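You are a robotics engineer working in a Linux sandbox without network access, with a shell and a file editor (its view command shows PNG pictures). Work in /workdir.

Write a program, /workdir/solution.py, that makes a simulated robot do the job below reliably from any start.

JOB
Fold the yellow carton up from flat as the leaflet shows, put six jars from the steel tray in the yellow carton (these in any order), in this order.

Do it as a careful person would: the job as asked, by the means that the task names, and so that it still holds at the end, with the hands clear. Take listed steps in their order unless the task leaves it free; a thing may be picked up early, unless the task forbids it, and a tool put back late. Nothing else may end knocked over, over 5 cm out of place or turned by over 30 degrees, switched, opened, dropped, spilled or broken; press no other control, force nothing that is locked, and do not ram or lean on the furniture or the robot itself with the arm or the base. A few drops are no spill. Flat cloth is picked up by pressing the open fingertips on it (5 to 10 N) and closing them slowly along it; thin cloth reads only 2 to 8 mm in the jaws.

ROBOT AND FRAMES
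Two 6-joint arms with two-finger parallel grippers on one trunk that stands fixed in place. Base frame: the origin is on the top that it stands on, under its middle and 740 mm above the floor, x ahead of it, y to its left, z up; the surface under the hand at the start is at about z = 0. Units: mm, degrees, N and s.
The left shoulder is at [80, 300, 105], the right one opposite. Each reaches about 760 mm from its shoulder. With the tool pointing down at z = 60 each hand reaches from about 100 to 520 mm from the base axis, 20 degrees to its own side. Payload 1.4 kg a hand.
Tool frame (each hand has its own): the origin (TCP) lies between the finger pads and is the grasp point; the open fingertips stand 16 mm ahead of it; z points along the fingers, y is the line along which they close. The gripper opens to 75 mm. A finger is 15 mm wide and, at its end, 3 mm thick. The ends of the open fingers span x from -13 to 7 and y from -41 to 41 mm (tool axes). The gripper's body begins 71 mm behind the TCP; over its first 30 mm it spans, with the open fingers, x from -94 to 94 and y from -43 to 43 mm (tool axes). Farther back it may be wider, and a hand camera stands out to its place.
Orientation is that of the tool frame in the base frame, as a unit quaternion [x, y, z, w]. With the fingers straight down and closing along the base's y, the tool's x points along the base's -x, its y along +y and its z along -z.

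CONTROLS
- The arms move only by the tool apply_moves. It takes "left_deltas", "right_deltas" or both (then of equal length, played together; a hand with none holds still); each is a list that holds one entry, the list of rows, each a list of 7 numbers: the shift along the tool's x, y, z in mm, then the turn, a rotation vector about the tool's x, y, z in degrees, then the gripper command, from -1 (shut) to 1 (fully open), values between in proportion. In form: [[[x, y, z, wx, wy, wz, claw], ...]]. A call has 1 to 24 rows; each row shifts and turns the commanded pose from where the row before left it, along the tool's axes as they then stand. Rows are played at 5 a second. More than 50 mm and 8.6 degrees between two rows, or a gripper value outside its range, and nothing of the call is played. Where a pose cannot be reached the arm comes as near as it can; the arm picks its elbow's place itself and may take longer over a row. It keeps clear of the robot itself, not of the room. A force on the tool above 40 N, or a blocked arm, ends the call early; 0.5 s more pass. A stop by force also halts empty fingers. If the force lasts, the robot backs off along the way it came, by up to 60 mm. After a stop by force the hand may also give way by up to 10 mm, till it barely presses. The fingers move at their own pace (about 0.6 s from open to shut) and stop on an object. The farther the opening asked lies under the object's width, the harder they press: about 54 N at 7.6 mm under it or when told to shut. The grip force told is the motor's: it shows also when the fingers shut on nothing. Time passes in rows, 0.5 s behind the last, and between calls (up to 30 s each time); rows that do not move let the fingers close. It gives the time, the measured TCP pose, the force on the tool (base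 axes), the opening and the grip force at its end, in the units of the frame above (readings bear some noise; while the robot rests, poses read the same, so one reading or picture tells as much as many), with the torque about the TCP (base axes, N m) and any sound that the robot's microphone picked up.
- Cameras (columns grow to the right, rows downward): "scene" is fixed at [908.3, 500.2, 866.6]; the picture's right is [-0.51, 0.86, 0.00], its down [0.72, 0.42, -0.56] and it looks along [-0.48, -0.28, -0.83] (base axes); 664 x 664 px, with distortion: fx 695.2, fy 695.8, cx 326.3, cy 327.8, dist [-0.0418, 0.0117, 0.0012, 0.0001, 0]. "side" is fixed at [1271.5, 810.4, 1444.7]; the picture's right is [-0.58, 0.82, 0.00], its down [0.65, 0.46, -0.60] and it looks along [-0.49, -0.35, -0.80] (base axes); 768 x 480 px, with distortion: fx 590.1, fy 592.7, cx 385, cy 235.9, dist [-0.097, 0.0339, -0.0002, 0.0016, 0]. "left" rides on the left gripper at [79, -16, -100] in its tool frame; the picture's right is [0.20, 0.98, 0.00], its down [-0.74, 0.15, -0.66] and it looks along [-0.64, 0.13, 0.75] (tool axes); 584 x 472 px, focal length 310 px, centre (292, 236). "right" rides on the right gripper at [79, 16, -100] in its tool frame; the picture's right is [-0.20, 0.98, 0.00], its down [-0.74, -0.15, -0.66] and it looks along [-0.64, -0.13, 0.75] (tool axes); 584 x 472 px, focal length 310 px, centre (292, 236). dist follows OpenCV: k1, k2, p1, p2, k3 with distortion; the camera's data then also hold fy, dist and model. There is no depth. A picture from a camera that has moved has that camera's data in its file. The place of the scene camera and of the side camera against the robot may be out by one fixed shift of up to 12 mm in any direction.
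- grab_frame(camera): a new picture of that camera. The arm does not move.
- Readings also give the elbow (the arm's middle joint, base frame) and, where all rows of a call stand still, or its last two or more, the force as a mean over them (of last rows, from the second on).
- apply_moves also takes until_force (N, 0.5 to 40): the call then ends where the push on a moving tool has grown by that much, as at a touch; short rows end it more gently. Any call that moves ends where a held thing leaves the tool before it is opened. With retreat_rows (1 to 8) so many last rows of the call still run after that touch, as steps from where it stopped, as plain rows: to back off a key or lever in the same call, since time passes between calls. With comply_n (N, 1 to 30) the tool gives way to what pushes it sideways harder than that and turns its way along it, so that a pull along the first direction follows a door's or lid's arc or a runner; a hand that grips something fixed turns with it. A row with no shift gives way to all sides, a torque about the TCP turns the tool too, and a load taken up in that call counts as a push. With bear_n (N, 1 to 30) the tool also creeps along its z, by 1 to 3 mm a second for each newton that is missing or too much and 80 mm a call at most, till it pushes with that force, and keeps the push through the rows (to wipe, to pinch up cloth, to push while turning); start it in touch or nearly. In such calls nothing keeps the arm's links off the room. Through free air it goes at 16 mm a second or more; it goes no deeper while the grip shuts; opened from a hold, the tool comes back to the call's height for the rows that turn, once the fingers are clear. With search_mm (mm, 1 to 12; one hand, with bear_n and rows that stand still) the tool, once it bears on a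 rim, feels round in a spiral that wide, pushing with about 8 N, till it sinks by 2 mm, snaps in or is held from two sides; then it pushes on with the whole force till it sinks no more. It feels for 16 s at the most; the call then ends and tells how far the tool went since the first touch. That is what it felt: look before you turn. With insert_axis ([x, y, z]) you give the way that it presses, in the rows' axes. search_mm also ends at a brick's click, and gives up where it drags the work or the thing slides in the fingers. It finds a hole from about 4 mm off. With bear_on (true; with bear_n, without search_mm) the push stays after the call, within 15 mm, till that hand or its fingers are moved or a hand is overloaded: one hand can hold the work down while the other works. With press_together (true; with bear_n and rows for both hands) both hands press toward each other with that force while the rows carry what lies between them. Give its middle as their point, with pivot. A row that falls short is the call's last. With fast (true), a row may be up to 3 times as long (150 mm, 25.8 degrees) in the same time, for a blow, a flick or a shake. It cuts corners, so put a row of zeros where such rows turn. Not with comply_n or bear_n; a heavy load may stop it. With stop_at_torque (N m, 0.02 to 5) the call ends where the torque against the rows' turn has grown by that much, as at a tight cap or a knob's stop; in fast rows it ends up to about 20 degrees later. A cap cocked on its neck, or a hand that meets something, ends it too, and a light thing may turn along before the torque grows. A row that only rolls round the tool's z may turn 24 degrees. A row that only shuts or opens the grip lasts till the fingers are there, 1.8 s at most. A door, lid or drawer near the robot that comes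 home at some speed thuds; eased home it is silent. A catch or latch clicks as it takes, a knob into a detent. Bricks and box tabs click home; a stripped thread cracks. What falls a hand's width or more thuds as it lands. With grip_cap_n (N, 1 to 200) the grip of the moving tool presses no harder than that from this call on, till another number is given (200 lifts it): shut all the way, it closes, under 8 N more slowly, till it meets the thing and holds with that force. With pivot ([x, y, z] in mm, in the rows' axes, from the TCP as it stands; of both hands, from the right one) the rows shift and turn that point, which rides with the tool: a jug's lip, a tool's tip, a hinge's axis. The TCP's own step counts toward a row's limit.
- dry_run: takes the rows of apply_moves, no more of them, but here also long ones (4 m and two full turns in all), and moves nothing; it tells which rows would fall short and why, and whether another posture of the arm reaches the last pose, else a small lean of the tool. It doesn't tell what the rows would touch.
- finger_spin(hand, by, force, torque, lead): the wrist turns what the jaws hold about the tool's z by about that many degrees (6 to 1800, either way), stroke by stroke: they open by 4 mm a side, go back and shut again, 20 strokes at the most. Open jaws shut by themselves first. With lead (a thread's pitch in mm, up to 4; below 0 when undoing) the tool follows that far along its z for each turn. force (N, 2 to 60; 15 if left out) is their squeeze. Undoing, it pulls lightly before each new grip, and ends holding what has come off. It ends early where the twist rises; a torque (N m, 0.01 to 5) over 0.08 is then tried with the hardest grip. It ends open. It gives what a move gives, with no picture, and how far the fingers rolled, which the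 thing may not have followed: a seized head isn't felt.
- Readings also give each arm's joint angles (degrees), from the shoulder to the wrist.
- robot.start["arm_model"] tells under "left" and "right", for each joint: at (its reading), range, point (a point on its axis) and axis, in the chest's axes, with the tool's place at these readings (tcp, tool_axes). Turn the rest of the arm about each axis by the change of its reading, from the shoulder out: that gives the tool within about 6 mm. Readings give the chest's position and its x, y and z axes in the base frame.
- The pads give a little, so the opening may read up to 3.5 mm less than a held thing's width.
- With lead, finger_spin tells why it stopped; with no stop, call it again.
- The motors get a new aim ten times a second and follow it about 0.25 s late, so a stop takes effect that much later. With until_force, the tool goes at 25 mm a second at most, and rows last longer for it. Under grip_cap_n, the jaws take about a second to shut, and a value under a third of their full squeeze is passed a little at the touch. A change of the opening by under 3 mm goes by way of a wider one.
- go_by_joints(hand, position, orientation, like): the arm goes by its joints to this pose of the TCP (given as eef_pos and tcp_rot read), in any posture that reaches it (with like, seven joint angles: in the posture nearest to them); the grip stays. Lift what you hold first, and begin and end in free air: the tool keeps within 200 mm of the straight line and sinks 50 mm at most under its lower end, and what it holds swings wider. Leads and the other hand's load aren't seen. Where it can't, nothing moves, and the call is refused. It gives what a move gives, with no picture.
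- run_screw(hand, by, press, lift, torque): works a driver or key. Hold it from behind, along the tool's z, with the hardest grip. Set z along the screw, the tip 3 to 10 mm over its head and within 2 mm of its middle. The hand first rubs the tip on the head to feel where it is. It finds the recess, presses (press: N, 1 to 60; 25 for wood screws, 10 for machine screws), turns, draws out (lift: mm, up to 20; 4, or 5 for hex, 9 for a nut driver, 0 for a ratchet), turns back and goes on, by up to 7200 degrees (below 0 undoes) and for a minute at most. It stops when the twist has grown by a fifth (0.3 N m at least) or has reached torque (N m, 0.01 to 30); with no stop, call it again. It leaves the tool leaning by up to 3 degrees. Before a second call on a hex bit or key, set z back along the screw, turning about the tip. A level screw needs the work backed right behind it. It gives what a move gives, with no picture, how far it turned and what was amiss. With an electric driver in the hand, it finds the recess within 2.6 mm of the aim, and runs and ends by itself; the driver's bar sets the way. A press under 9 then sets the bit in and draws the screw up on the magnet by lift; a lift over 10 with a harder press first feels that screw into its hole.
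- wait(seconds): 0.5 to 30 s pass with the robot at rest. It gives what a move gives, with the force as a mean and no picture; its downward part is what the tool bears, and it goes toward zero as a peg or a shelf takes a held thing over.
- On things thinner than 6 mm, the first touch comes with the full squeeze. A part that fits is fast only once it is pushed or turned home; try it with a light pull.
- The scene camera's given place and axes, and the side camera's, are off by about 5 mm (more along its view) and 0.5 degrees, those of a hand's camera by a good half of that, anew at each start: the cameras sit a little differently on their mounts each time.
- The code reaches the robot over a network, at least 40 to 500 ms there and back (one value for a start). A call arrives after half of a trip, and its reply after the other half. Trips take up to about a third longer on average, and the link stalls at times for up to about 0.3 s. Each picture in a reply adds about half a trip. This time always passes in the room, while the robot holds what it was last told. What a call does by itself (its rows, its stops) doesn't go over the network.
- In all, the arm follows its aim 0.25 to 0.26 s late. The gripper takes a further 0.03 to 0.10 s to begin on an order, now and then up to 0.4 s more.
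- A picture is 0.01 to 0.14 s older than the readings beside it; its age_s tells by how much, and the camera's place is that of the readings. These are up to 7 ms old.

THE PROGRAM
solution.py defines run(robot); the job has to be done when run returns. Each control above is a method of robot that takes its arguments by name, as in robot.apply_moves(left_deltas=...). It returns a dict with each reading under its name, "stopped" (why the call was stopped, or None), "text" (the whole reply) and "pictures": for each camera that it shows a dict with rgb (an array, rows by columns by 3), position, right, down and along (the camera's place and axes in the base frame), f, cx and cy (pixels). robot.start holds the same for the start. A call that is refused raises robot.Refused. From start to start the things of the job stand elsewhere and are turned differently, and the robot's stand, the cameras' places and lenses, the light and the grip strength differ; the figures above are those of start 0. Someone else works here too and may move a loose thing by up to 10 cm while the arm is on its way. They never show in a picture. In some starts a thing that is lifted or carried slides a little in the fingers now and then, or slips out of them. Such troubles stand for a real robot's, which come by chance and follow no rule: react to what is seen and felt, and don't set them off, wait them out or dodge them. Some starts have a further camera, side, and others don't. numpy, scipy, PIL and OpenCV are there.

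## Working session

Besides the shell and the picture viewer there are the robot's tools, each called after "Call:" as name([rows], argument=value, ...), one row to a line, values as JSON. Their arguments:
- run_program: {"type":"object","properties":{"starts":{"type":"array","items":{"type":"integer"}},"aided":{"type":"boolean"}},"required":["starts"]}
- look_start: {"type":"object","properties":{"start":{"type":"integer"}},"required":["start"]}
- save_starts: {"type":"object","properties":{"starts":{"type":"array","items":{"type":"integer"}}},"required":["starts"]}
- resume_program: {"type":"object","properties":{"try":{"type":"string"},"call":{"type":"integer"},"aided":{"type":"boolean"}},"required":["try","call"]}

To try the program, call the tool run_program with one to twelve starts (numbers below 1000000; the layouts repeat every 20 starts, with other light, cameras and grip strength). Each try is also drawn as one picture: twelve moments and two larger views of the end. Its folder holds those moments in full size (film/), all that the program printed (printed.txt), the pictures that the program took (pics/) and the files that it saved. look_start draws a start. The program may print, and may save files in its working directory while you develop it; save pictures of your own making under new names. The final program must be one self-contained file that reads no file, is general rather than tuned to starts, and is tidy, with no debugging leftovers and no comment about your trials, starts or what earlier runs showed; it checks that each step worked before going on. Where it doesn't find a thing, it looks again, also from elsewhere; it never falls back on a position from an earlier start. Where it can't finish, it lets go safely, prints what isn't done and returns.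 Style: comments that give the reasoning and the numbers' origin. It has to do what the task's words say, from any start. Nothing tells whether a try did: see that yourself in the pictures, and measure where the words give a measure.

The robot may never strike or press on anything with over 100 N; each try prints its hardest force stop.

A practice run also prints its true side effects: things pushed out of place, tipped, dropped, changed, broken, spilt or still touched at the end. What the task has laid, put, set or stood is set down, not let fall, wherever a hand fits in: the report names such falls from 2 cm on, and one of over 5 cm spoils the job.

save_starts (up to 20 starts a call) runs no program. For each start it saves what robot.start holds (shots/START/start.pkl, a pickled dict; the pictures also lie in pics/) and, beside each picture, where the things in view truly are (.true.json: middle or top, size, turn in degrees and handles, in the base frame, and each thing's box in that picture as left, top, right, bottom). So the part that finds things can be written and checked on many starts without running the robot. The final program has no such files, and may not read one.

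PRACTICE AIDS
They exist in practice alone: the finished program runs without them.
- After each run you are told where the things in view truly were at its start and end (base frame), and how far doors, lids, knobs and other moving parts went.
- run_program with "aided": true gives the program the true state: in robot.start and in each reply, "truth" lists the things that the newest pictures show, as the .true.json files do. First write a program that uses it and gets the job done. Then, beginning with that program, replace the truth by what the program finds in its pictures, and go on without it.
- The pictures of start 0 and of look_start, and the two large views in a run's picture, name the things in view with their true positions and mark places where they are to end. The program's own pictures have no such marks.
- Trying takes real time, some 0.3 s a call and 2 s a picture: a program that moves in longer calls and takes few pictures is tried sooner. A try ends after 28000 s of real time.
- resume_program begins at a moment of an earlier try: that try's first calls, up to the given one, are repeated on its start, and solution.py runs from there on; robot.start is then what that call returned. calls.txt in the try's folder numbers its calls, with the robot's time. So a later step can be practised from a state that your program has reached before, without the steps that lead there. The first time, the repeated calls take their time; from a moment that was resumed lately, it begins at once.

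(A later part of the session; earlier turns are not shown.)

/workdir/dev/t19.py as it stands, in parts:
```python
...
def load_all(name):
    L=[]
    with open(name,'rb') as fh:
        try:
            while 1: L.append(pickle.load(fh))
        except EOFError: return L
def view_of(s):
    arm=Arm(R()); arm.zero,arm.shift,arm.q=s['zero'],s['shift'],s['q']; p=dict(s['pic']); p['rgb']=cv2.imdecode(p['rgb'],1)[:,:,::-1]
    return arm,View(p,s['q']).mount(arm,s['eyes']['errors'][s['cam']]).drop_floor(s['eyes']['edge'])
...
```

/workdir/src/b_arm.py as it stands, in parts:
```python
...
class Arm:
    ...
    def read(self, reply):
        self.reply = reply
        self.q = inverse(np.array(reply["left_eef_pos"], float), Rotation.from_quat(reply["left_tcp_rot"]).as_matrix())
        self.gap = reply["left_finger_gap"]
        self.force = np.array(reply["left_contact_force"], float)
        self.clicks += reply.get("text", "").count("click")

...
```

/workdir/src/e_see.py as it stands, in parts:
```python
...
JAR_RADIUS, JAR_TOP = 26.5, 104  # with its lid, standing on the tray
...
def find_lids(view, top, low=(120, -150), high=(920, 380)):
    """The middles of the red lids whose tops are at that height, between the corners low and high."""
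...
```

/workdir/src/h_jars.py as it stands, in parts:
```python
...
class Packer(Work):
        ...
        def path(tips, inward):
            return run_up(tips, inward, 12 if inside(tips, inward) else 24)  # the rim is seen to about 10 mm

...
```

```bash
cd /workdir && cat src/a_kin.py src/b_arm.py src/c_box.py
```

```text
import itertools
import re

import cv2
import numpy as np
from scipy import ndimage, optimize, sparse
from scipy.sparse import csgraph
from scipy.spatial.transform import Rotation

X, Y, Z = np.eye(3)


class Trouble(Exception):
    """A step could not be done; the message says which."""


# ---------------------------------------------------------------- geometry

def sin(deg):
    return np.sin(np.radians(deg))


def cos(deg):
    return np.cos(np.radians(deg))


def angle(y, x):
    return np.degrees(np.arctan2(y, x))


def wrap(deg):
    return (deg + 180) % 360 - 180


def norm(v):
    return np.linalg.norm(v, axis=-1)


def unit(v):
    v = np.asarray(v, float)
    return v / norm(v)[..., None]


def rot(axis, deg):
    """Rotation matrices about one axis, for one angle or an array of them."""
    x, y, z = unit(axis)
    k = np.array([[0, -z, y], [z, 0, -x], [-y, x, 0]])
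    a = np.radians(np.asarray(deg, float))[..., None, None]
    return np.eye(3) + np.sin(a) * k + (1 - np.cos(a)) * (k @ k)


def rotvec(R):
    return np.degrees(Rotation.from_matrix(R).as_rotvec())


def from_rotvec(w):
    return Rotation.from_rotvec(np.radians(w)).as_matrix()


def tool(z, y):
    """The tool's axes for fingers that point along z and close along y."""
    z = unit(z)
    y = unit(y - z * np.dot(y, z))
    return np.column_stack([np.cross(y, z), y, z])


def span(a, b, step):
    """Even steps from a (left out) to b, none longer than step."""
    return np.linspace(a, b, max(1, int(np.ceil(abs(b - a) / step))) + 1)[1:]


# ---------------------------------------------------------------- kinematics
# Lengths and ranges of the left arm, as robot.start["arm_model"] gives them.
# Its third joint never moves and is left out here.

BASE = np.array([60., 300, 0])
UPPER_ARM, FOREARM, ELBOW_BEND = 264, np.hypot(245, 60), angle(60, 245)
WRIST_TO_TCP = np.array([44, 0, 166.3])
Q_MIN = np.array([-148, -88, ELBOW_BEND + 12, -88, 2, -118.])  # elbow kept off the stretched pose
Q_MAX = np.array([173, 118, 175, 88, 178, 118.])
DOWN = np.diag([-1., 1, -1])
TIP = 16  # the fingertips stand this far ahead of the TCP
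STIFFNESS = np.array([80, 80, 80, 20, 10, 10.])  # N m/rad, from the arm's give under a known force


def chain(q):
    """TCP place and axes, and each joint's point and axis."""
    r1 = rot(Z, -q[0])
    shoulder = BASE + r1 @ [20, 0, 105]
    elbow = shoulder + r1 @ rot(Y, q[1]) @ [0, 0, UPPER_ARM]
    fore = elbow + r1 @ rot(Y, q[1] + q[2] - 90) @ [245, 0, 60]
    r4 = r1 @ rot(Y, q[1] + q[2] + q[3] - 180)
    wrist = fore + r4 @ [0, 0, -74]
    r5 = r4 @ rot(X, q[4] - 90)
    R = r5 @ rot(Z, q[5]) @ DOWN
    points = np.array([BASE, shoulder, elbow, fore, wrist, wrist])
    axes = np.array([-Z, r1[:, 1], r1[:, 1], r1[:, 1], r4[:, 0], r5[:, 2]])
    return wrist + R @ WRIST_TO_TCP, R, points, axes


def forward(q):
    return chain(q)[:2]


def inverse(p, R):
    """Joint angles (elbow up) for one pose or arrays of poses; NaN out of reach."""
    x, y, z = np.moveaxis(p - R @ WRIST_TO_TCP - BASE, -1, 0)
    out = np.hypot(x, y)
    # The tool's axes as seen along and across the arm's own plane.
    along = (x * R[..., 0, 2] + y * R[..., 1, 2]) / out
    across = (x[..., None] * R[..., 1, :] - y[..., None] * R[..., 0, :]) / out[..., None]
    pitch = angle(along, R[..., 2, 2]) % 360
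    r, h = out - 20 - 74 * sin(pitch), z - 105 - 74 * cos(pitch)
    c = (r * r + h * h - UPPER_ARM ** 2 - FOREARM ** 2) / (2 * UPPER_ARM * FOREARM)
    bend = np.degrees(np.arccos(np.where(abs(c) <= 1, c, np.nan)))
    q2 = angle(r, h) - angle(FOREARM * sin(bend), UPPER_ARM + FOREARM * cos(bend))
    q3 = bend + ELBOW_BEND
    q5 = 90 + np.degrees(np.arcsin(np.clip(across[..., 2], -1, 1)))
    return np.stack([-angle(y, x), q2, q3, pitch - q2 - q3, q5, angle(-across[..., 0], across[..., 1])], -1)


def margin(q):
    """Degrees left to the nearest joint limit."""
    return np.nan_to_num(np.minimum(q - Q_MIN, Q_MAX - q).min(-1), nan=-99)


def give(q, force, at):
    """How far the soft joints must be led on for the arm to press with that force there."""
    _, _, points, axes = chain(q)
    return np.degrees((np.cross((at - points) / 1000, force) * axes).sum(1) / STIFFNESS)


# ---------------------------------------------------------------- the arm

class Way:
    """A waypoint: TCP place and axes, opening, and the force to press with at the fingertips."""

    def __init__(self, p, R, gap=None, force=None):
        self.p, self.R, self.gap, self.force = np.array(p, float), R, gap, force

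    def but(self, shift=(0, 0, 0), back=0, gap=None, force=None):
        return Way(self.p + shift - back * self.R[:, 2], self.R, self.gap if gap is None else gap, force)


def at_tip(tip, R, gap, side=0, force=None):
    """The waypoint that puts one fingertip (side: its sign on the tool's y; 0: their middle) there."""
    return Way(tip - R @ [0, side * gap / 2, TIP], R, gap, force)


class Arm:
    """The left arm, moved in true coordinates: its readings corrected by the joints' zero errors."""

    def __init__(self, robot):
        self.robot = robot
        self.zero, self.shift, self.clicks = np.zeros(6), np.zeros(3), 0
        self.read(robot.start)
        self.aim_q, self.aim_gap = self.q, 75

    def read(self, reply):
        self.reply = reply
        self.q = inverse(np.array(reply["left_eef_pos"], float), Rotation.from_quat(reply["left_tcp_rot"]).as_matrix())
        self.gap = reply["left_finger_gap"]
        self.force = np.array(reply["left_contact_force"], float)
        self.clicks += reply.get("text", "").count("click")

    def pose(self, q):
        p, R = forward(q + self.zero)
        return Way(p + self.shift, R)

    @property
    def now(self):
        return self.pose(self.q)

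    @property
    def aim(self):
        return self.pose(self.aim_q)

    def joints(self, p, R):
        return inverse(p - self.shift, R) - self.zero

    def eased(self, way):
        """The wrist cannot point down high up or far out: lean the fingers outward till it can.
        Failing that, the nearest pose that the joints allow."""
        out = unit((way.p - BASE) * [1, 1, 0])
        leans = rot(np.cross(out, Z), np.arange(0, 70, 2)) @ way.R
        for pull in (0, 25, 50, 100):
            q = self.joints(way.p - pull * out, leans)
            k = np.minimum(margin(q), 1.5).argmax()
            if margin(q[k]) > -30:
                break
        else:
            raise Trouble("a pose is out of the arm's reach")
        return self.pose(np.clip(q[k], Q_MIN + 1, Q_MAX - 1)).but(gap=way.gap)

    def feasible(self, way):
        return way if margin(self.joints(way.p, way.R)) > 0 else self.eased(way)

    def play(self, ways, insist=False, **options):
        """Goes through the waypoints, joint by joint between them. False if the robot stopped early.
        With insist it goes on where it only stopped because card slid in the jaws."""
        rows, q0, gap = [], self.aim_q, self.aim_gap
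        for index, way in enumerate(ways):
            q = self.joints(way.p, way.R)
            if margin(q) < -3:
                raise Trouble("a pose is out of the arm's reach")
            if way.force is not None:
                q = q + give(q + self.zero, way.force, way.p + TIP * way.R[:, 2] - self.shift)
            q = np.clip(q, Q_MIN + 0.4, Q_MAX - 0.4)
            gap = gap if way.gap is None else float(np.clip(way.gap, 0, 75))
            for n in itertools.count(1):
                qs = np.linspace(q0, q, n + 1)
                poses = [forward(x) for x in qs]
                steps = [np.r_[Ra.T @ (pb - pa), rotvec(Ra.T @ Rb)] for (pa, Ra), (pb, Rb) in zip(poses, poses[1:])]
                if all(norm(s[:3]) < 45 and norm(s[3:]) < 8.55 for s in steps):  # a row's limits
                    break
            rows += [([*map(float, s), gap / 37.5 - 1], x, gap, index) for s, x in zip(steps, qs[1:])]
            q0 = q
        for i in range(0, len(rows), 24):
            part = rows[i:i + 24]
            _, self.aim_q, self.aim_gap, _ = part[-1]
            self.read(self.robot.apply_moves(left_deltas=[[row[0] for row in part]], **options))
            text = self.reply["text"]
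            if self.reply["stopped"] or "out of reach" in text:
                row = re.search(r"in row (\d+)", text)
                _, _, self.aim_gap, index = part[min(int(row[1]), len(part)) - 1 if row else -1]
                self.aim_q = self.q  # the robot has dropped the rest of the command
                return insist and "left the tool" in text and self.play(ways[index:], True, **options)
        return True

    def line(self, a, b, step=25, turn=8):
        """Waypoints along the straight line from a to b."""
        w = rotvec(a.R.T @ b.R)
        n = int(max(1, np.ceil(norm(b.p - a.p) / step), np.ceil(norm(w) / turn)))
        return [Way(a.p + (b.p - a.p) * k / n, a.R @ from_rotvec(w * k / n), b.gap, b.force) for k in range(1, n + 1)]

    def glide(self, a, b, step=25):
        """As line, for free air, where a waypoint may be eased."""
        return [self.feasible(way) for way in self.line(a, b, step)]

    def route(self, goal, clear):
        """Waypoints to the goal, joint by joint, with the whole hand at least `clear` high on the way."""
        start = self.aim
        qs = np.linspace(self.aim_q, self.joints(goal.p, goal.R), 40)
        if np.isnan(qs).any():
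            raise Trouble("a pose is out of the arm's reach")
        ways, last, gap = [], start, None
        for q in qs[1:-1]:
            way = self.pose(q)
            free = min(norm((way.p - start.p)[:2]), norm((way.p - goal.p)[:2]))
            free += 0.5 * min(norm(rotvec(start.R.T @ way.R)), norm(rotvec(goal.R.T @ way.R)))
            low = min(lowest(start), lowest(goal))
            way.p[2] += max(0, min(clear, low + 2 * free) - lowest(way))
            if lowest(way) > clear - 15 or len(ways) > 20:
                gap = goal.gap  # not before the fingers are out from among things
            ways.append(self.eased(way.but(gap=gap)))
        kept = []
        for way, ahead in zip(ways, ways[1:] + [goal]):
            if norm(ahead.p - last.p) > 44 or norm(rotvec(last.R.T @ ahead.R)) > 8.4:
                kept.append(way)
                last = way
        return kept + [goal]

    def withdraw(self):
        """Opens the fingers and draws them back and up, out of whatever they were at."""
        here = self.now.but(gap=min(75, self.gap + 30))
        back = self.eased(here.but(back=50 * (lowest(here) < 110)))
        up = self.eased(back.but(max(0, 110 - lowest(back)) * Z))
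        self.play([here, here] + self.glide(here, back) + self.glide(back, up), insist=True, grip_cap_n=200)

    def wait(self, seconds):
        self.read(self.robot.wait(seconds=seconds))


# The corners of the open fingertips and of the gripper's body, in tool axes, as the task gives them.
HAND = np.array([[x, y, TIP] for x in (-13, 7) for y in (-41, 41)] +
                [[x, y, -71] for x in (-94, 94) for y in (-43, 43)], float)


def lowest(way):
    return way.p[2] + (HAND @ way.R[2]).min()


# ---------------------------------------------------------------- the carton
# Its frame: origin under the floor's middle, u along the long side, v across, z up.
# The blank's measures (mm) are read off pictures of it lying flat.

CARD = 3
HALF_U, HALF_V = 130.5, 91.5  # the floor, to its creases
WALL, EAR_ROOT, EAR = 52.9, 127.3, 87.3  # a long wall's height and half length; an ear's length
OUTER, TOP, INNER = 53.5, 7, 50.6  # an end: outer wall, the strip on top, inner wall without its tabs
SIDES = (1, -1)
# Each panel's outline: along its crease, and away from it.
OUTLINES = {
    "wall": [(-EAR_ROOT, 0), (EAR_ROOT, 0), (EAR_ROOT, WALL), (-EAR_ROOT, WALL)],
    "ear": [(2.9, 0), (50.5, 0), (46.5, 63), (35.5, EAR), (2.9, EAR)],
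    "outer": [(-92.7, 0), (92.7, 0), (92.7, OUTER), (-92.7, OUTER)],
    "top": [(-90, 0), (90, 0), (90, TOP), (-90, TOP)],
    "inner": [(-89, 0), (89, 0), (86.5, INNER), (-86.5, INNER)],
}
TAB = [(32, INNER), (65, INNER), (65, INNER + 3), (32, INNER + 3)]
CREASES = ([("wall", v) for v in SIDES] + [("ear", u, v) for u in SIDES for v in SIDES] +
           [(name, u) for u in SIDES for name in ("outer", "top", "inner")])


class Hinge:
    """A crease in the carton's frame: a point on it, its direction, and the way the unfolded flap
    points (out) and folds to (up)."""

    def __init__(self, point, along, out, up):
        self.point, self.along, self.out, self.up = np.array(point, float), along, out, up

    def flap(self, deg):
        """The flap's direction and its inner face's normal when folded by deg."""
        return self.out * cos(deg) + self.up * sin(deg), self.up * cos(deg) - self.out * sin(deg)

    def next(self, deg, length):
        """The parallel crease at the far side of the flap."""
        out, up = self.flap(deg)
        return Hinge(self.point + length * out, self.along, out, up)

    def grip(self, deg, radius, place, sign, pitch, gap=0):
        """Fingers astride the flap, their tips `radius` from the crease and `place` along it.
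        They may lean along the crease by pitch; sign tells which finger is inside."""
        out, up = self.flap(deg)
        R = tool(self.along * sin(pitch) - out * cos(pitch), sign * up)
        return at_tip(self.point + place * self.along + radius * out, R, gap)


class Carton:
    """Where the carton lies and how far each crease is folded."""

    def __init__(self, x, y, yaw, folds=None):
        self.place = np.array([x, y, yaw], float)
        self.folds = dict(folds or dict.fromkeys(CREASES, 0.))

    def moved(self, place=None, folds=()):
        return Carton(*(self.place if place is None else place), {**self.folds, **dict(folds)})

    def world(self, points):
        return np.asarray(points, float) @ rot(Z, self.place[2]).T + [*self.place[:2], 0]

    def ways(self, ways):
        """Waypoints in the carton's frame, turned into the base frame."""
        R = rot(Z, self.place[2])
        return [Way(self.world(w.p), R @ w.R, w.gap, None if w.force is None else R @ w.force) for w in ways]

    def hinge(self, crease):
        name, side = crease[:2]
        if name == "wall":
            return Hinge([0, side * HALF_V, CARD / 2], X, side * Y, Z)
        if name == "ear":
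            wall = ("wall", crease[2])
            hinge = self.hinge(wall)
            out, up = hinge.flap(self.folds[wall])
            return Hinge(hinge.point + side * EAR_ROOT * X, out, side * X, up)
        if name == "outer":
            return Hinge([side * HALF_U, 0, CARD / 2], Y, side * X, Z)
        below, length = (("outer", side), OUTER) if name == "top" else (("top", side), TOP)
        return self.hinge(below).next(self.folds[below], length)

    def panels(self):
        """Each panel's corners, in the middle of the card, and its inner face's normal."""
        floor = [[u * HALF_U, v * HALF_V, CARD / 2] for u, v in ((1, 1), (-1, 1), (-1, -1), (1, -1))]
        panels = {("floor",): (np.array(floor), Z)}
        for crease in CREASES:
            hinge = self.hinge(crease)
            out, up = hinge.flap(self.folds[crease])
            panels[crease] = hinge.point + np.array(OUTLINES[crease[0]]) @ [hinge.along, out], up
            for v in SIDES * (crease[0] == "inner"):
                panels["tab", crease[1], v] = hinge.point + np.array(TAB) @ [v * hinge.along, out], up
        return panels

    def rim(self):
        """Points along the edges of the flaps, which hem in the floor, at most 45 mm apart."""
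        points = np.vstack([np.linspace(a, b, int(norm(b - a) / 45) + 2)[1:]
                            for name, (corners, _) in self.panels().items() if name[0] not in ("floor", "top", "tab")
                            for a, b in zip(corners, np.roll(corners, 1, 0))])
        return points[np.sort(np.unique(np.round(points / [14, 14, 30]), axis=0, return_index=True)[1])]

    def walls(self):
        """The finished carton's four walls."""
        return ([Block([*self.world([0, v * HALF_V, 0])[:2], self.place[2]], (HALF_U, 0), 3, 57) for v in SIDES] +
                [Block([*self.world([u * (HALF_U - 3), 0, 0])[:2], self.place[2]], (0, HALF_V), 6, 57) for u in SIDES])
```

```bash
cd /workdir && cat src/e_see.py
```

```text
# ---------------------------------------------------------------- pictures

# What the open fingers and the gripper hide in the hand camera's picture (pixels).
FINGERS = np.array([(207, 160), (10, 320), (45, 472), (490, 472), (545, 405), (480, 305), (390, 192), (366, 188),
                    (334, 290), (334, 358), (282, 358), (278, 382), (186, 378), (224, 195)])
JAR_RADIUS, JAR_TOP = 26.5, 104  # with its lid, standing on the tray


class View:
    """A picture, freed of the lens's distortion, and its camera. arm_q: the arm's joints as read then."""

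    def __init__(self, picture, arm_q):
        self.q, self.on_hand = arm_q, "dist" not in picture
        self.given = np.array(picture["position"], float), np.column_stack([picture[k] for k in ("right", "down", "along")])
        self.place, self.axes = self.given
        self.focal = np.array([picture["f"], picture.get("fy", picture["f"])])
        self.centre = np.array([picture["cx"], picture["cy"]])
        rgb = np.ascontiguousarray(picture["rgb"])
        if not self.on_hand:
            matrix = np.vstack([np.column_stack([np.diag(self.focal), self.centre]), Z])
            rgb = cv2.undistort(rgb, matrix, np.array(picture["dist"], float))
        self.rgb = cv2.GaussianBlur(rgb.astype(np.float32), (0, 0), 0.6)
        r, g, b = np.moveaxis(self.rgb, 2, 0)
        bright = self.rgb.max(2) + 15
        # Ratios of colours hardly change in shadow. The card reads about 0.7, the table and floor 0.1 at most.
        self.yellow = np.clip(((np.minimum(r, 1.2 * g) - b) / bright - 0.38) / 0.2, -1, 1)
        self.red = (r - np.maximum(g, b)) / bright
        self.hue = (g - b) / (abs(r - np.minimum(g, b)) + 10)  # near 0.1 on the lids, 0.4 on orange
        self.lid = np.clip(np.minimum((self.red - 0.22) / 0.12, (0.29 - self.hue) / 0.1), -1, 1)
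        self.light = np.log(r + g + b + 30)
        self.hidden = np.zeros(r.shape, np.uint8)
        if self.on_hand:
            cv2.fillPoly(self.hidden, [FINGERS], 1)

    def mount(self, arm, error):
        """Puts the camera where it truly is. error: shift (mm) and turn (degrees) in its own axes."""
        place, axes = self.given
        self.place, self.axes = place + axes @ error[:3], axes @ from_rotvec(error[3:])
        if self.on_hand:
            (p, R), true = forward(self.q), arm.pose(self.q)
            self.place, self.axes = true.p + true.R @ R.T @ (self.place - p), true.R @ R.T @ self.axes
        return self

    def pixels(self, points):
        local = (points - self.place) @ self.axes
        return local[..., :2] / np.maximum(local[..., 2:], 1) * self.focal + self.centre

    def rays(self, pixels):
        flat = (pixels - self.centre) / self.focal
        return flat @ self.axes[:, :2].T + self.axes[:, 2]

    def ground(self, pixels, z=0):
        rays = self.rays(pixels)
        return self.place + rays * (z - self.place[2]) / rays[..., 2:]

    def sample(self, image, pixels):
        """The image's values at rows of pixels; NaN where they are hidden or out of the picture."""
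        pixels = np.clip(pixels, -9, 9999).astype(np.float32)
        values = cv2.remap(image, pixels, None, cv2.INTER_LINEAR, borderMode=cv2.BORDER_REPLICATE)
        values[cv2.remap(self.hidden, pixels, None, cv2.INTER_NEAREST, borderValue=1) > 0] = np.nan
        return values

    def from_above(self, image, xs, ys, z=0):
        """The image laid out on the plane at height z: a row for each x, a column for each y."""
        points = np.stack(np.broadcast_arrays(xs[:, None], ys, z), -1)
        ahead = (points - self.place) @ self.axes[:, 2] > 20
        return np.where(ahead, self.sample(image, self.pixels(points)), np.nan)

    def drop_floor(self, edge):
        """The floor beyond the table's edge is red too. Against it, a lid is half as bright again and 0.1 warmer in hue."""
        beyond = self.ground(np.moveaxis(np.indices(self.lid.shape)[::-1], 0, -1))[..., 1] - edge
        floor = (beyond > 0) & (beyond < 150) & (self.lid > 0)
        if floor.sum() > 4000:
            brighter = self.rgb[..., 0] / np.median(self.rgb[floor, 0]) - 1.2
            warmer = self.hue - np.median(self.hue[floor]) - 0.05
            self.lid = np.where(beyond > -15, np.minimum(self.lid, np.maximum(-1, 5 * brighter + 16 * warmer)), self.lid)
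        return self

    def hide_rod(self, a, b, radius):
        ends = np.round(self.pixels(np.array([a, b]))).astype(int).tolist()
        depth = min((a - self.place) @ self.axes[:, 2], (b - self.place) @ self.axes[:, 2])
        if depth > 60:
            cv2.line(self.hidden, *ends, 1, int(2 * radius * self.focal[0] / depth) + 1)

    def hide(self, arm, jars=(), leaflet=None):
        """Marks what the arm and the jars may cover, and the leaflet, whose drawings are yellow too."""
        p, R, points, _ = chain(self.q + arm.zero)
        p, points = p + arm.shift, points + arm.shift
        self.hide_rod(BASE + 30 * Z, points[1], 52)
        if not self.on_hand:
            body = p + R @ [-44, 0, -85]
            for a, b, radius in zip(points[1:5], [*points[2:5], body], (48, 48, 58, 52)):
                self.hide_rod(a, b, radius)
            self.hide_rod(body, p + R @ [79, -16, -100], 22)
            for side in SIDES:
                self.hide_rod(p + R @ [-40, 45 * side, -70], p + R @ [-5, 38 * side, 8], 18)
            self.hide_rod(p + R @ [-40, -45, -70], p + R @ [-40, 45, -70], 36)
        for jar in jars:
            self.hide_rod(np.r_[jar, 20], np.r_[jar, JAR_TOP - 10], JAR_RADIUS + 7)
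        if leaflet is not None and not self.on_hand:
            face = placed([[-215, 90, 10], [215, 90, 10], [215, -60, 270], [-215, -60, 270]], leaflet[None])[0]
            cv2.fillPoly(self.hidden, [np.round(self.pixels(face)).astype(np.int32)], 1)
        return self


def settle(residuals, x, prior, sigma, scale):
    """Least squares that gives little weight to residuals far over scale, with a prior on each number."""
    r, step = residuals(x), np.zeros(len(x))
    J = np.column_stack([(residuals(x + 0.01 * way) - r) / 0.01 for way in np.eye(len(x))])
    for _ in range(6):
        weight = 0.15 / (scale ** 2 + (r + J @ step) ** 2)  # neighbouring points on an edge share their error
        step = -np.linalg.solve(J.T * weight @ J + np.diag(sigma ** -2.), J.T * weight @ r + (x - prior) / sigma ** 2)
    return x + step


def crossing(values, steps):
    """For each row, the step at which it best parts into positive before and negative after; else NaN."""
    k = np.minimum(np.cumsum(np.nan_to_num(values), 1).argmax(1), len(steps) - 2)
    before, after = values[np.arange(len(k)), k], values[np.arange(len(k)), k + 1]
    return np.where((before > 0) & (after < 0), steps[k] + (steps[1] - steps[0]) * before / (before - after + 1e-9), np.nan)


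# ---------------------------------------------------------------- finding the carton

def faces(carton):
    """The panels' corners (padded to five) and normals in the base frame."""
    corners, normals = zip(*carton.panels().values())
    corners = np.array([np.vstack([c, c[:5 - len(c)]]) for c in corners])
    return carton.world(corners), np.array(normals) @ rot(Z, carton.place[2]).T


def first_hit(view, pixels, corners, normals):
    """The depth at which each pixel's ray first meets the card; infinite where it passes by."""
    rays = view.rays(pixels)
    depth = np.einsum("pi,pi->p", corners[:, 0] - view.place, normals) / (rays @ normals.T + 1e-9)
    sides = np.cross(corners - view.place, np.roll(corners, -1, 1) - view.place)
    turns = np.einsum("ni,pki->npk", rays, sides)
    inside = (turns >= -1e-6).all(2) | (turns <= 1e-6).all(2)
    return np.where(inside & (depth > 0), depth, np.inf).min(1)


class Edges:
    """Points on the carton's visible edges, each matched to the place in a picture where that edge lies.
    Against the background that is where the yellow ends; card against card shows as a change of shade."""

    def __init__(self, view, carton, radius, shades=False):
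        corners, normals = faces(carton)
        lengths = norm(np.roll(corners, -1, 1) - corners)
        spots = np.array([(p, k, (i + 0.5) / n) for (p, k), length in np.ndenumerate(lengths)
                          for n in [int(length / 11 + 0.3)] for i in range(n)])
        self.view, self.panel, self.corner, self.share = view, spots[:, 0].astype(int), spots[:, 1].astype(int), spots[:, 2:]
        self.face = np.zeros((len(spots), 1))
        points = self.points(corners, normals)
        at = view.pixels(points)
        along = view.pixels(corners[self.panel, (self.corner + 1) % 5]) - at
        across = unit(along[:, ::-1] * [1, -1] + 1e-9)
        inward = view.pixels(corners.mean(1)[self.panel]) - at
        across *= -np.sign((across * inward).sum(1) + 1e-9)[:, None]
        depth = (points - view.place) @ view.axes[:, 2]
        seen = (depth > 40) & (first_hit(view, at, corners, normals) > depth - 5)
        free = [np.isinf(first_hit(view, at + far * across, corners, normals)) for far in (1.5, 3.5, radius)]
        outline = seen & np.all(free, 0)
        # Of the card's two faces, the one that stands farther out in the picture makes the outline.
        lean = ((view.pixels(points + normals[self.panel]) - at) * across).sum(1)
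        self.face = (np.sign(lean) * outline * CARD / 2)[:, None]
        at = view.pixels(self.points(corners, normals))
        steps = np.linspace(-radius, radius, int(min(4 * radius, 60)) + 1)
        lines = at[:, None] + steps[:, None] * across[:, None]
        yellow = view.sample(view.yellow, lines)
        offset = crossing(yellow, steps)
        outline &= np.isfinite(yellow[:, len(steps) // 2])
        self.good = outline & np.isfinite(offset)
        self.found, self.sought = self.good.sum(), outline.sum()
        self.weight = np.ones(len(at))
        if shades:
            slope = abs(np.gradient(view.sample(view.light, lines), steps, axis=1))
            k = np.nan_to_num(slope * np.exp(-(steps / radius) ** 2)).argmax(1)
            shaded = seen & ~np.any(free, 0) & (slope[np.arange(len(k)), k] > 0.08) & (yellow.min(1) > -0.5)
            offset[shaded], self.weight[shaded] = steps[k][shaded], 0.5
            self.good |= shaded
        self.across, self.target = across, at + np.nan_to_num(offset)[:, None] * across

    def points(self, corners, normals):
        a, b = corners[self.panel, self.corner], corners[self.panel, (self.corner + 1) % 5]
        return a + (b - a) * self.share + self.face * normals[self.panel]

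    def residuals(self, corners, normals):
        off = self.view.pixels(self.points(corners, normals)) - self.target
        return ((off * self.across).sum(1) * self.weight)[self.good]


SHRINK = 3  # the coarse search works on a picture this many times smaller


def silhouette(view, carton, shrink=1):
    image = np.zeros(np.array(view.hidden.shape) // shrink, np.uint8)
    for outline in (view.pixels(faces(carton)[0]) + 0.5) / shrink - 0.5:
        cv2.fillConvexPoly(image, np.round(outline * 16).astype(np.int32), 1, shift=4)
    return image


def coarse_place(view, carton, shift, turn):
    """The place within shift (mm) and turn (degrees) of the carton's at which it covers the most yellow."""
    evidence = view.yellow * (view.hidden == 0)
    evidence = cv2.resize(evidence, tuple(np.array(evidence.shape[::-1]) // SHRINK), interpolation=cv2.INTER_AREA)
    middle = view.pixels(carton.world([0, 0, 0]))
    pad = int(shift * view.focal[0] / norm(carton.world([0, 0, 0]) - view.place) / SHRINK) + 1
    evidence = np.pad(evidence, pad)
    best = []
    for yaw in carton.place[2] + np.arange(-turn, turn + 1, 6):
        image = silhouette(view, carton.moved([*carton.place[:2], yaw]), SHRINK)
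        x, y, w, h = cv2.boundingRect(image)
        scores = cv2.matchTemplate(evidence[y:y + h + 2 * pad, x:x + w + 2 * pad],
                                   image[y:y + h, x:x + w].astype(np.float32), cv2.TM_CCORR)
        # Where the arm hides much, many places score alike; then the nearest is meant.
        scores -= 0.3 * np.hypot(*(np.indices(scores.shape) - pad)) + 0.1 * abs(yaw - carton.place[2])
        _, score, _, at = cv2.minMaxLoc(scores)
        best.append((score, *view.ground(middle + (np.array(at) - pad) * SHRINK)[:2], yaw))
    return carton.moved(max(best)[1:])


def fit_carton(views, carton, loose=None, radii=(10, 5, 3)):
    """Refines the place, and the folds in loose (crease: how far off it may be), on the edges in these pictures.
    Also gives the share of the outline that the first of them confirms."""
    loose = loose or {}
    prior = x = np.r_[carton.place, [carton.folds[crease] for crease in loose]]
    sigma = np.array([30, 30, 10, *loose.values()], float)

    def model(x):
        return carton.moved(x[:3], zip(loose, x[3:]))

    def residuals(x):
        panels = faces(model(x))
        return np.concatenate([e.residuals(*panels) / (1 + e.view.on_hand) for e in edges])

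    for radius in radii:  # the hand's camera shows things about twice as large
        edges = [Edges(view, model(x), radius * (1 + view.on_hand), shades=bool(loose) and radius < 6) for view in views]
        x = settle(residuals, x, prior, sigma, radius / 5)
    edges = Edges(views[0], model(x), 2.5)
    return model(x), edges.found / max(edges.sought, 40)


def covered(view, carton):
    """How much more yellow than other things the carton's outline takes in (square mm)."""
    area = (view.focal[0] / norm(carton.world([0, 0, 0]) - view.place)) ** 2  # pixels to a square mm
    return view.yellow[(silhouette(view, carton) > 0) & (view.hidden == 0)].sum() / area


def likeliest(views, carton, options, shift):
    """Of the carton as expected and these other folds, the one that covers the most yellow; the expected folds
    win a near tie. A great flap that stands otherwise misleads about the place, so that is sought again within shift."""
    carton = fit_carton(views, carton, radii=(6, 3))[0]
    scored = []
    for folds in [{}] + options:
        other = carton.moved(folds=folds)
        if shift:
            other = fit_carton(views, coarse_place(views[0], other, shift, 6), radii=(6, 3))[0]
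        change = max([abs(deg - carton.folds[crease]) for crease, deg in folds.items()], default=0)
        scored.append((sum(covered(view, other) for view in views) - 4 * change, other))
    return max(scored, key=lambda entry: entry[0])[1]


def calibrate(arm, views, touches, blank):
    """The flat blank, seen from several postures and touched, is the calibration target: it gives the
    joints' zero errors, both cameras' errors, and the blank's own place. Priors are the task's figures."""
    prior = x = np.r_[np.zeros(21), blank.place]
    sigma = np.array([0.5, 2, 2, 4, 4, 4, 2, 2, 6, 3, 3, 3, 0.4, 0.4, 0.4, 12, 12, 12, 0.7, 0.7, 0.7, 50, 50, 20])

    def apply(x):
        arm.zero, arm.shift = x[:6], x[6:9]
        for view in views:
            view.mount(arm, x[9:15] if view.on_hand else x[15:21])
        return blank.moved(x[21:])

    def residuals(x):
        model = faces(apply(x))
        # The touch counts as much as a whole edge. The lowest corner of the shut tips is what touched.
        heights = [way.p[2] + (SHUT_TIPS @ way.R[2]).min() - CARD for way in map(arm.pose, touches)]
        return np.concatenate([e.residuals(*model) for e in edges] + [np.repeat(heights, 20) * 0.5])

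    for radius in (60, 40, 20, 10, 5, 3, 3):
        carton = apply(x)
        edges = [Edges(view, carton, radius if view.on_hand else max(3, radius / 5)) for view in views]
        x = settle(residuals, x, prior, sigma, radius / 6)
    carton = apply(x)
    edges = [Edges(view, carton, 8 if view.on_hand else 3) for view in views]
    return carton, x[9:15], x[15:21], min(e.found / max(e.sought, 1) for e in edges)


SHUT_TIPS = np.array([[x, y, TIP] for x in (-9, 3) for y in (-3, 3)], float)


# ---------------------------------------------------------------- finding the table's edge, the leaflet and the jars

def straight_edge(rises, xs, ys, slopes, length):
    """The stretch of that length along which the pictures change most: its two ends.
    rises: for each picture, from above, the change toward greater y."""
    rises = np.array(rises)
    rise = (np.nansum(rises, 0) / np.maximum(np.isfinite(rises).sum(0), 1)).astype(np.float32)
    step, best = ys[1] - ys[0], []
    count = int(length / (xs[1] - xs[0]))
    for slope in slopes:
        columns = np.arange(len(ys)) + slope * (xs[:, None] - xs.mean()) / step
        sheared = ndimage.map_coordinates(rise, np.broadcast_arrays(np.arange(len(xs))[:, None], columns), order=1)
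        summed = np.cumsum(sheared, 0)
        scores = (summed[count:] - summed[:-count]) / count
        i, k = np.unravel_index(scores.argmax(), scores.shape)
        best.append((scores[i, k], [[x, ys[k] + slope * (x - xs.mean())] for x in xs[[i, i + count]]]))
    return np.array(max(best)[1])


def find_table_edge(views):
    """The y at which the grey top ends and the red floor shows. Only from above the top is that the edge itself."""
    xs, ys = np.arange(100, 700, 6.), np.arange(280, 520, 1.)
    rises = [np.clip(view.from_above(view.red, xs, ys + 2.5) - view.from_above(view.red, xs, ys - 2.5), -0.3, 0.3)
             for view in views if view.on_hand]
    return straight_edge(rises, xs, ys, np.arange(-0.06, 0.061, 0.005), 580)[:, 1].mean()


def find_leaflet(views):
    """The place of the leaflet (420 x 193 mm), from its foot, where the table's grey gives way to paler card."""
    xs, ys = np.arange(0, 800, 6.), np.arange(-130, 110, 2.)
    rises = []
    for view in views:
        light = np.where((view.yellow > 0) | (view.lid > 0), np.nan, view.light)
        rises.append(np.clip(view.from_above(light, xs, ys - 4) - view.from_above(light, xs, ys + 4), -0.15, 0.15))
    a, b = straight_edge(rises, xs, ys, np.arange(-0.4, 0.41, 0.01), 420)
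    yaw = angle(*(b - a)[::-1])
    return np.r_[(a + b) / 2 - 96 * (rot(Z, yaw) @ Y)[:2], yaw]


LID_HEIGHT = 14


def fit_lid(view, middle, top):
    """Refines a lid's middle on its outline: far off that is the top's rim, near by the lower rim.
    Also gives the share of the outline that the picture confirms."""
    out = rot(Z, np.arange(0, 360, 10)) @ X
    for radius in (9, 5, 3):
        far = out[:, :2] @ (middle - view.place[:2]) > -JAR_RADIUS
        heights = np.where(far, top, top - LID_HEIGHT)[:, None] * Z
        steps = np.linspace(-radius, radius, 25)
        lines = np.r_[middle, 0] + heights[:, None] + (JAR_RADIUS + steps[:, None]) * out[:, None]
        offset = crossing(view.sample(view.lid, view.pixels(lines)), steps)
        good = np.isfinite(offset)
        middle = middle + settle(lambda x: out[good, :2] @ x - offset[good], np.zeros(2), 0, np.full(2, 20.), radius / 4)
    return middle, np.mean(abs(np.nan_to_num(offset, nan=9)) < 2.2)


def find_lids(view, top, low=(120, -150), high=(920, 380)):
    """The middles of the red lids whose tops are at that height, between the corners low and high."""
    xs, ys = (np.arange(a - 40, b + 40, 3.) for a, b in zip(low, high))
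    red = np.nan_to_num(view.from_above(view.lid, xs, ys, top - LID_HEIGHT / 2)).astype(np.float32)
    far = np.hypot(*np.mgrid[-14:15, -14:15]) * 3
    disc, ring = (cv2.filter2D(red, -1, mask / mask.sum()) for mask in (far < 22, (far > 33) & (far < 42)))
    score = np.where(disc > 0.3, disc - 0.6 * ring, 0)
    lids = []
    while score.max() > 0.7:
        i, k = np.unravel_index(score.argmax(), score.shape)
        middle, share = fit_lid(view, np.array([xs[i], ys[k]]), top)
        if share > 0.4 and all(norm(middle - other) > 40 for other in lids):
            lids.append(middle)
        score[np.hypot(xs[:, None] - xs[i], ys - ys[k]) < 30] = 0
    return np.reshape(lids, (-1, 2))


TRAY, RIM = np.array([140., 95]), 14  # half its length and width; its rim's height
TRAY_CORNERS = np.array([[1, 1, 0], [-1, 1, 0], [-1, -1, 0], [1, -1, 0]]) * np.r_[TRAY, 0]
TRAY_JARS = np.array([[u, v, 0] for u in (-87, 0, 87) for v in (-43.5, 43.5)])  # how the jars are set out on it


def find_tray(view, middle, yaws, shift, jars):
    """The place, within shift (mm) of middle, at which the tray's rim lies on the most edges."""
    cell = 2.5
    xs, ys = (np.arange(-shift - 175, shift + 176, cell) + at for at in middle)
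    slopes = np.nan_to_num(np.gradient(view.from_above(view.light, xs, ys, 3))).astype(np.float32)
    best = []
    for yaw in yaws:
        corners = (TRAY_CORNERS @ rot(Z, -yaw))[:, :2]
        score = 0
        for k in (0, 1):  # each pair of sides counts only the edges that run along it
            across = unit(corners[k + 1] - corners[k + 2])
            edges = np.minimum(abs(np.tensordot(across, slopes, 1)) / 0.12, 1).astype(np.float32)
            mask = np.zeros((141, 141), np.float32)
            for a, b in (corners[k:k + 2], -corners[k:k + 2]):
                cv2.line(mask, *np.round(np.array([a, b])[:, ::-1] / cell + 70).astype(int).tolist(), 1, 2)
            score = score + cv2.matchTemplate(edges, mask, cv2.TM_CCORR) / mask.sum()
        _, top, _, (k, i) = cv2.minMaxLoc(score)
        best.append((top, xs[i + 70], ys[k + 70], yaw))
    place = np.array(max(best)[1:])
    # The bright rim is hard to pin down; jars that stand where they were set out tell the place better.
    offsets = (jars[:, None] - placed(TRAY_JARS, place[None])[..., :2]).reshape(-1, 2)
    if (norm(offsets) < 25).sum() > 3:
        place[:2] += np.median(offsets[norm(offsets) < 25], 0)
    return place
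```

```bash
cd /workdir && ./F 49 160 200 220; ls runs/034_start49 runs/034_start49/film | head -50
```

```text
160 o90 t72 i108 L90 g9/22 A(r45 n-8) B(r45 n1) Ax-1 z12 e[-2,27] in11
161 o90 t79 i101 L90 g9/23 A(r47 n-8) B(r46 n1) Ax-1 z10 e[-3,33] in11
162 o90 t80 i99 L90 g13/0 A(r47 n-10) B(r47 n3) Ax-3 z9 e[2,-3] in11
163 o90 t80 i100 L90 g8/51 A(r47 n-8) B(r47 n0) Ax-2 z9 e[2,-1] in12 heard: click, click
164 o90 t80 i100 L90 g9/18 A(r47 n-8) B(r47 n1) Ax-2 z9 e[2,-2] in12
165 o90 t80 i99 L90 g60/0 A(r47 n-35) B(r48 n26) Ax-27 z8 e[1,-1] in12
166 449s let_go [329,335,82] e[-2,0,-4] f[0,0,-2] g60.3 [330,206,-91]
 167 see [334,206,269] w+88 w-87 e++86 e+-86 e-+83 e--84 o+91 t+79 i+99 o-87 t-80 i-100 sh0.99 j6 moved[-1,-6,0] 1.5s err[1,-2,0] e--:-6 e-+:-7
FOLDED
>> carry @167 cpu61
168 457s approach [238,207,80] e[0,0,-1] f[1,0,2] g44.4 [330,206,-91]
 169 see [334,205,269] sh1.00 j6 moved[0,0,0] 0.4s err[1,-2,0] e--:-6 jars [770,56][1,1] [776,-33][0,0] [690,-38][1,0] [685,50][2,0] [679,138][1,0] [765,143][0,0]
170 461s carry [240,206,43] e[0,-1,-1] f[1,-1,0] g2.1 [334,205,-91]
171 463s carry [220,234,46] e[0,-1,-2] f[1,-2,2] g2.1 [310,209,-105] z3 T1
172 464s let_go [215,235,89] e[-1,0,-4] f[0,-1,-3] g30.2 [310,210,-105]
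 173 see [314,210,255] sh1.00 j6 moved[4,0,0] 0.4s err[1,-2,0] e--:-6 jars [770,56][1,1] [776,-33][0,0] [690,-38][1,0] [685,50][2,0] [679,138][1,0] [765,143][0,0]
 174 see [314,210,255] sh1.00 j6 moved[0,0,0] 0.4s err[1,-2,0] e--:-6 jars [770,56][1,1] [776,-33][0,0] [690,-38][1,0] [685,50][2,0] [679,138][1,0] [765,143][0,0]
 tray [727,53,93] packed 0
>> draw_tray @174 cpu66
 shove [632,181,4] [524,349,4]
175 473s shove [628,173,133] e[-4,-2,2] f[-12,1,-4] g0.0 [310,210,-105]
177 480s shove [593,260,22] e[38,-24,38] f[0,-3,4] g0.0 [310,210,-105]
178 483s shove [532,352,22] e[32,-21,27] f[5,-5,6] g0.0 [310,210,-105]
179 485s shove [535,345,140] e[0,-3,3] f[-11,-1,-4] g0.0 [310,210,-105]
 180 see [314,210,255] sh1.00 j5 moved[0,0,0] 0.4s err[1,-2,0] e-+:-7 e--:-6 jars [667,230][2,1] [669,142][0,1] [584,138][2,1] [580,227][2,2] [576,315][1,2]
181 490s go [111,398,139] e[0,2,-1] f[2,-1,2] g75.3 [310,210,-105]
 182 see [314,210,255] sh1.00 j5 moved[0,0,0] 0.4s err[1,-2,0] e--:-6 e-+:-7 jars [668,142][0,1] [583,138][0,1] [579,226][1,0] [575,315][0,2] [665,231][1,1]
183 494s go [188,280,208] e[1,-1,-3] f[0,-2,-3] g75.3 [310,210,-105]
 184 see [314,210,254] sh1.00 j5 moved[0,0,0] 0.4s err[1,-1,-1] e--:-6 jars [668,142][0,1] [583,138][0,1] [579,226][1,0] [575,315][0,2] [665,231][1,1]
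 tray [622,228,93] packed 0
 185 see [314,210,255] sh1.00 j5 moved[0,0,0] 0.4s err[1,-2,0] e--:-6 jars [668,142][0,1] [583,138][0,1] [579,226][1,0] [575,315][0,2] [665,231][1,1]
186 500s go [109,394,139] e[-2,-2,-1] f[1,0,1] g75.3 [310,210,-105]
 187 see [314,210,255] sh1.00 j5 moved[0,0,0] 0.3s err[1,-2,0] e--:-6 e-+:-7 jars [668,142][0,1] [583,138][0,1] [579,226][0,0] [575,315][0,2] [665,231][1,1]
188 504s go [185,279,207] e[-2,-2,-4] f[1,1,-1] g75.3 [310,210,-105]
 189 see [314,210,254] sh1.00 j5 moved[0,0,0] 0.3s err[1,-1,-1] e--:-6 jars [668,142][0,1] [583,138][0,1] [579,225][1,0] [575,315][0,2] [665,231][1,1]
 tray [622,228,93] packed 0
>> move_jar [575,315] @189 cpu72
 plan room 10 tilt 25 slot [274,221,87] top 160 0.1s
190 508s move_jar [543,314,174] e[-3,-1,3] f[-2,0,-1] g75.3 [310,210,-105]
192 510s move_jar [557,315,121] e[-3,0,2] f[10,1,3] g75.3 [310,210,-105]
193 513s move_jar [576,315,88] e[-2,0,1] f[2,1,1] g49.6 [310,210,-105]
194 517s move_jar [274,219,156] e[1,-2,-3] f[2,0,2] g49.6 [310,210,-105]
 195 see [314,210,255] sh1.00 j5 moved[0,0,0] 0.4s err[1,-1,0] jars [668,142][0,1] [582,138][0,1] [579,226][1,0] [664,226][0,-3] [157,266][-117,47]
196 520s set_down [266,224,82] e[0,-1,0] f[1,-3,4] g49.6 [310,210,-105]
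197 523s set_down [244,233,155] e[-2,1,-2] f[-1,-1,-4] g65.5 [310,210,-105]
 198 see [314,210,255] sh1.00 j5 moved[0,0,0] 0.4s err[1,-1,0] jars [668,142][0,1] [582,138][0,0] [579,226][1,0] [262,225][-1,-1] [664,226][0,-3]
199 527s go [109,397,137] e[-2,2,-3] f[2,1,2] g74.4 [310,210,-105]
 200 see [314,209,255] sh1.00 j5 moved[0,0,0] 0.4s err[1,-2,0] e-+:-6 jars [668,142][0,1] [583,138][0,1] [579,226][1,0] [262,225][-2,0] [664,226][0,-3]
runs/034_start49:
calls.txt
film
film.png
log.txt
pics
printed.txt
shots.pkl
solution.py
state.pkl

runs/034_start49/film:
00_0s.png
01_560s.png
02_710s.png
03_745s.png
04_769s.png
05_793s.png
06_816s.png
07_828s.png
08_840s.png
09_852s.png
10_896s.png
11_914s.png
```

```bash
cd /workdir && cat dev/t19.py | head -50; cat > dev/t21.py <<'E'
import sys; sys.path.insert(0,'dev')
exec(open('dev/t19.py').read().split('if __name__')[0])
run,n=sys.argv[1],int(sys.argv[2])
s=[s for s in load_all(f'runs/{run}/shots.pkl') if s['n']==n][0]
v=view_of(s)
rgb=np.clip(v.rgb,0,255).astype(np.uint8)
lid=((v.lid+1)*127).astype(np.uint8)
cv2.imwrite('v/a.png',np.hstack([rgb[:,:,::-1],cv2.cvtColor(lid,cv2.COLOR_GRAY2BGR)]))
print(v.place,find_lids(v,JAR_TOP))
E
python3 dev/t21.py 034_start49 182
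```

```text
# hand views before a grip
import os,glob,sys; os.environ['OPENBLAS_NUM_THREADS']='1'
import pickle
for f in sorted(glob.glob('/workdir/src/[a-y]_*.py')): exec(compile(open(f).read(),f,'exec'))
np.set_printoptions(precision=0,suppress=True,linewidth=200)
class R: start=pickle.load(open('/workdir/shots/6/start.pkl','rb'))
def load_all(name):
    L=[]
    with open(name,'rb') as fh:
        try:
            while 1: L.append(pickle.load(fh))
        except EOFError: return L
def view_of(s):
    arm=Arm(R()); arm.zero,arm.shift,arm.q=s['zero'],s['shift'],s['q']; p=dict(s['pic']); p['rgb']=cv2.imdecode(p['rgb'],1)[:,:,::-1]
    return arm,View(p,s['q']).mount(arm,s['eyes']['errors'][s['cam']]).drop_floor(s['eyes']['edge'])
def grips(runs):
    for d in sorted(sum([glob.glob(f'/workdir/runs/{r}*') for r in runs],[])):
        for s in load_all(d+'/shots.pkl'):
            if s['cam']=='left' and s['home'] is not None:
                arm,v=view_of(s); J=s['eyes']['jars']; w=arm.now; yield d,s,arm,v,J[norm(J-(w.p+70*w.R[:,2])[:2]).argmin()]
if __name__=='__main__':
    ims=[]
    for d,s,arm,v,jar in grips(sys.argv[1:]):
        im=v.rgb.clip(0,255).astype('u1').copy()
        for z in (JAR_TOP,JAR_TOP-LID_HEIGHT):
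            for p in v.pixels(np.r_[jar,z]+JAR_RADIUS*(rot(Z,np.arange(0,360,15))@X)): cv2.circle(im,tuple(np.round(p).astype(int).tolist()),1,(0,255,0),-1)
        ims.append(im[40:300,140:440])
    ims=ims[:8]; cv2.imwrite('/workdir/v/a.png',np.vstack([np.hstack(ims[:4]),np.hstack(ims[4:8])])[:,:,::-1])Traceback (most recent call last):
  File "/workdir/dev/t21.py", line 6, in <module>
    rgb=np.clip(v.rgb,0,255).astype(np.uint8)
                ^^^^^
AttributeError: 'tuple' object has no attribute 'rgb'
```

```bash
cd /workdir && sed -i 's/^v=view_of(s)/arm,v=view_of(s)/' dev/t21.py && python3 dev/t21.py 034_start49 182
```

```text
[1104. -119.  728.] [[668. 142.]
 [583. 138.]
 [579. 226.]
 [575. 315.]
 [665. 231.]]
```

View /workdir/v/a.png

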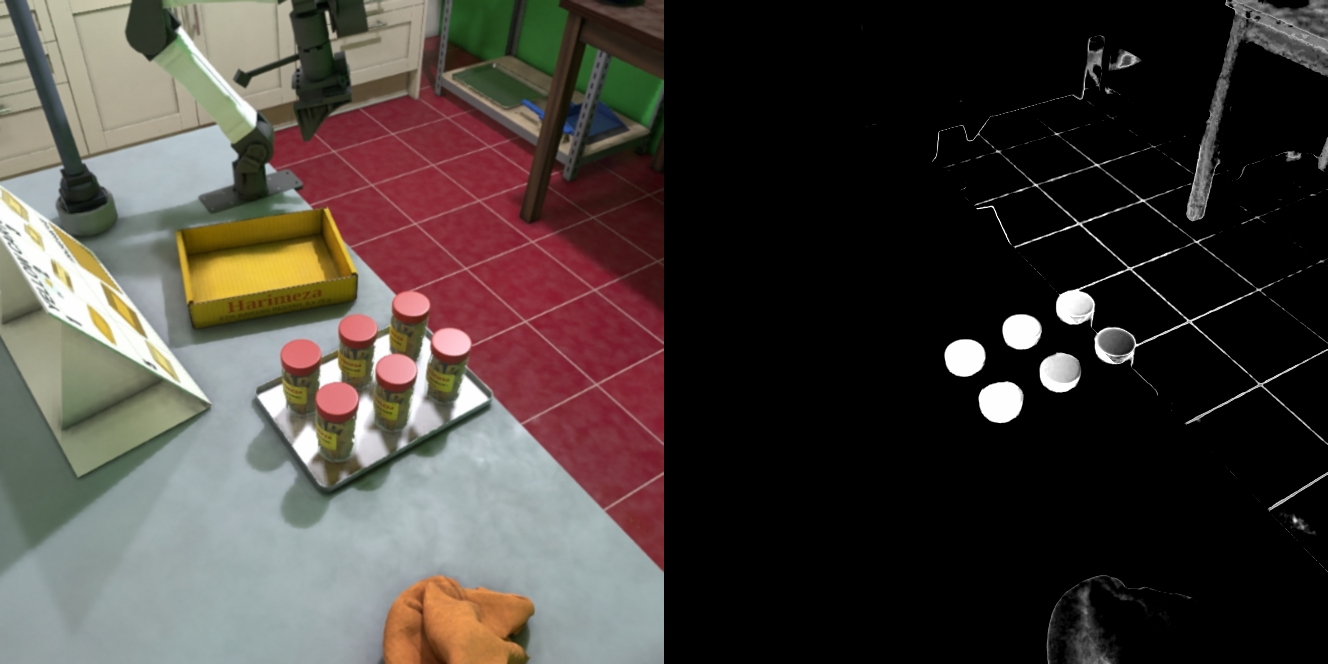

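```bash
cd /workdir && cat >> dev/t21.py <<'E'
for px in [(450,340),(455,338),(445,345),(410,303),(396,370),(357,328),(301,353),(337,398),(500,300),(560,400),(480,620),(400,560),(100,300),(250,120),(200,100)]:
    c=v.rgb[px[1],px[0]]; print(px,c,round(v.red[px[1],px[0]],2),round(v.hue[px[1],px[0]],2))
E
python3 dev/t21.py 034_start49 182; ls runs | tail -40 | tr '\n' ' '; ls shots | tr '\n' ' '
```

```text
[1104. -119.  728.] [[668. 142.]
 [583. 138.]
 [579. 226.]
 [575. 315.]
 [665. 231.]]
(450, 340) [254. 196. 206.] 0.18 -0.14
(455, 338) [254. 198. 207.] 0.18 -0.13
(445, 345) [254. 194. 203.] 0.19 -0.14
(410, 303) [240. 149. 154.] 0.34 -0.05
(396, 370) [239. 157. 163.] 0.3 -0.07
(357, 328) [227. 122. 126.] 0.42 -0.03
(301, 353) [223. 113. 116.] 0.45 -0.02
(337, 398) [226. 123. 127.] 0.41 -0.04
(500, 300) [160.  86.  93.] 0.38 -0.08
(560, 400) [127.  54.  63.] 0.45 -0.11
(480, 620) [154.  96.  46.] 0.34 0.43
(400, 560) [166. 177. 179.] -0.07 -0.1
(100, 300) [250. 252. 247.] -0.01 0.34
(250, 120) [239. 250. 245.] -0.04 0.32
(200, 100) [152. 168. 132.] -0.09 1.2
030_start8 030_start9 031_start0 031_start13 031_start14 031_start15 031_start19 031_start3 031_start4 031_start8 032_start20 032_start21 032_start26 032_start29 032_start35 032_start36 032_start37 032_start38 032_start42 032_start47 033_start25 033_start30 033_start31 033_start32 033_start39 033_start40 033_start46 033_start57 033_start62 033_start67 034_start41 034_start43 034_start44 034_start48 034_start49 034_start50 034_start51 034_start66 034_start82 034_start87 0 1 10 11 12 13 14 15 16 17 18 19 2 3 4 5 6 7 8 9 
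```

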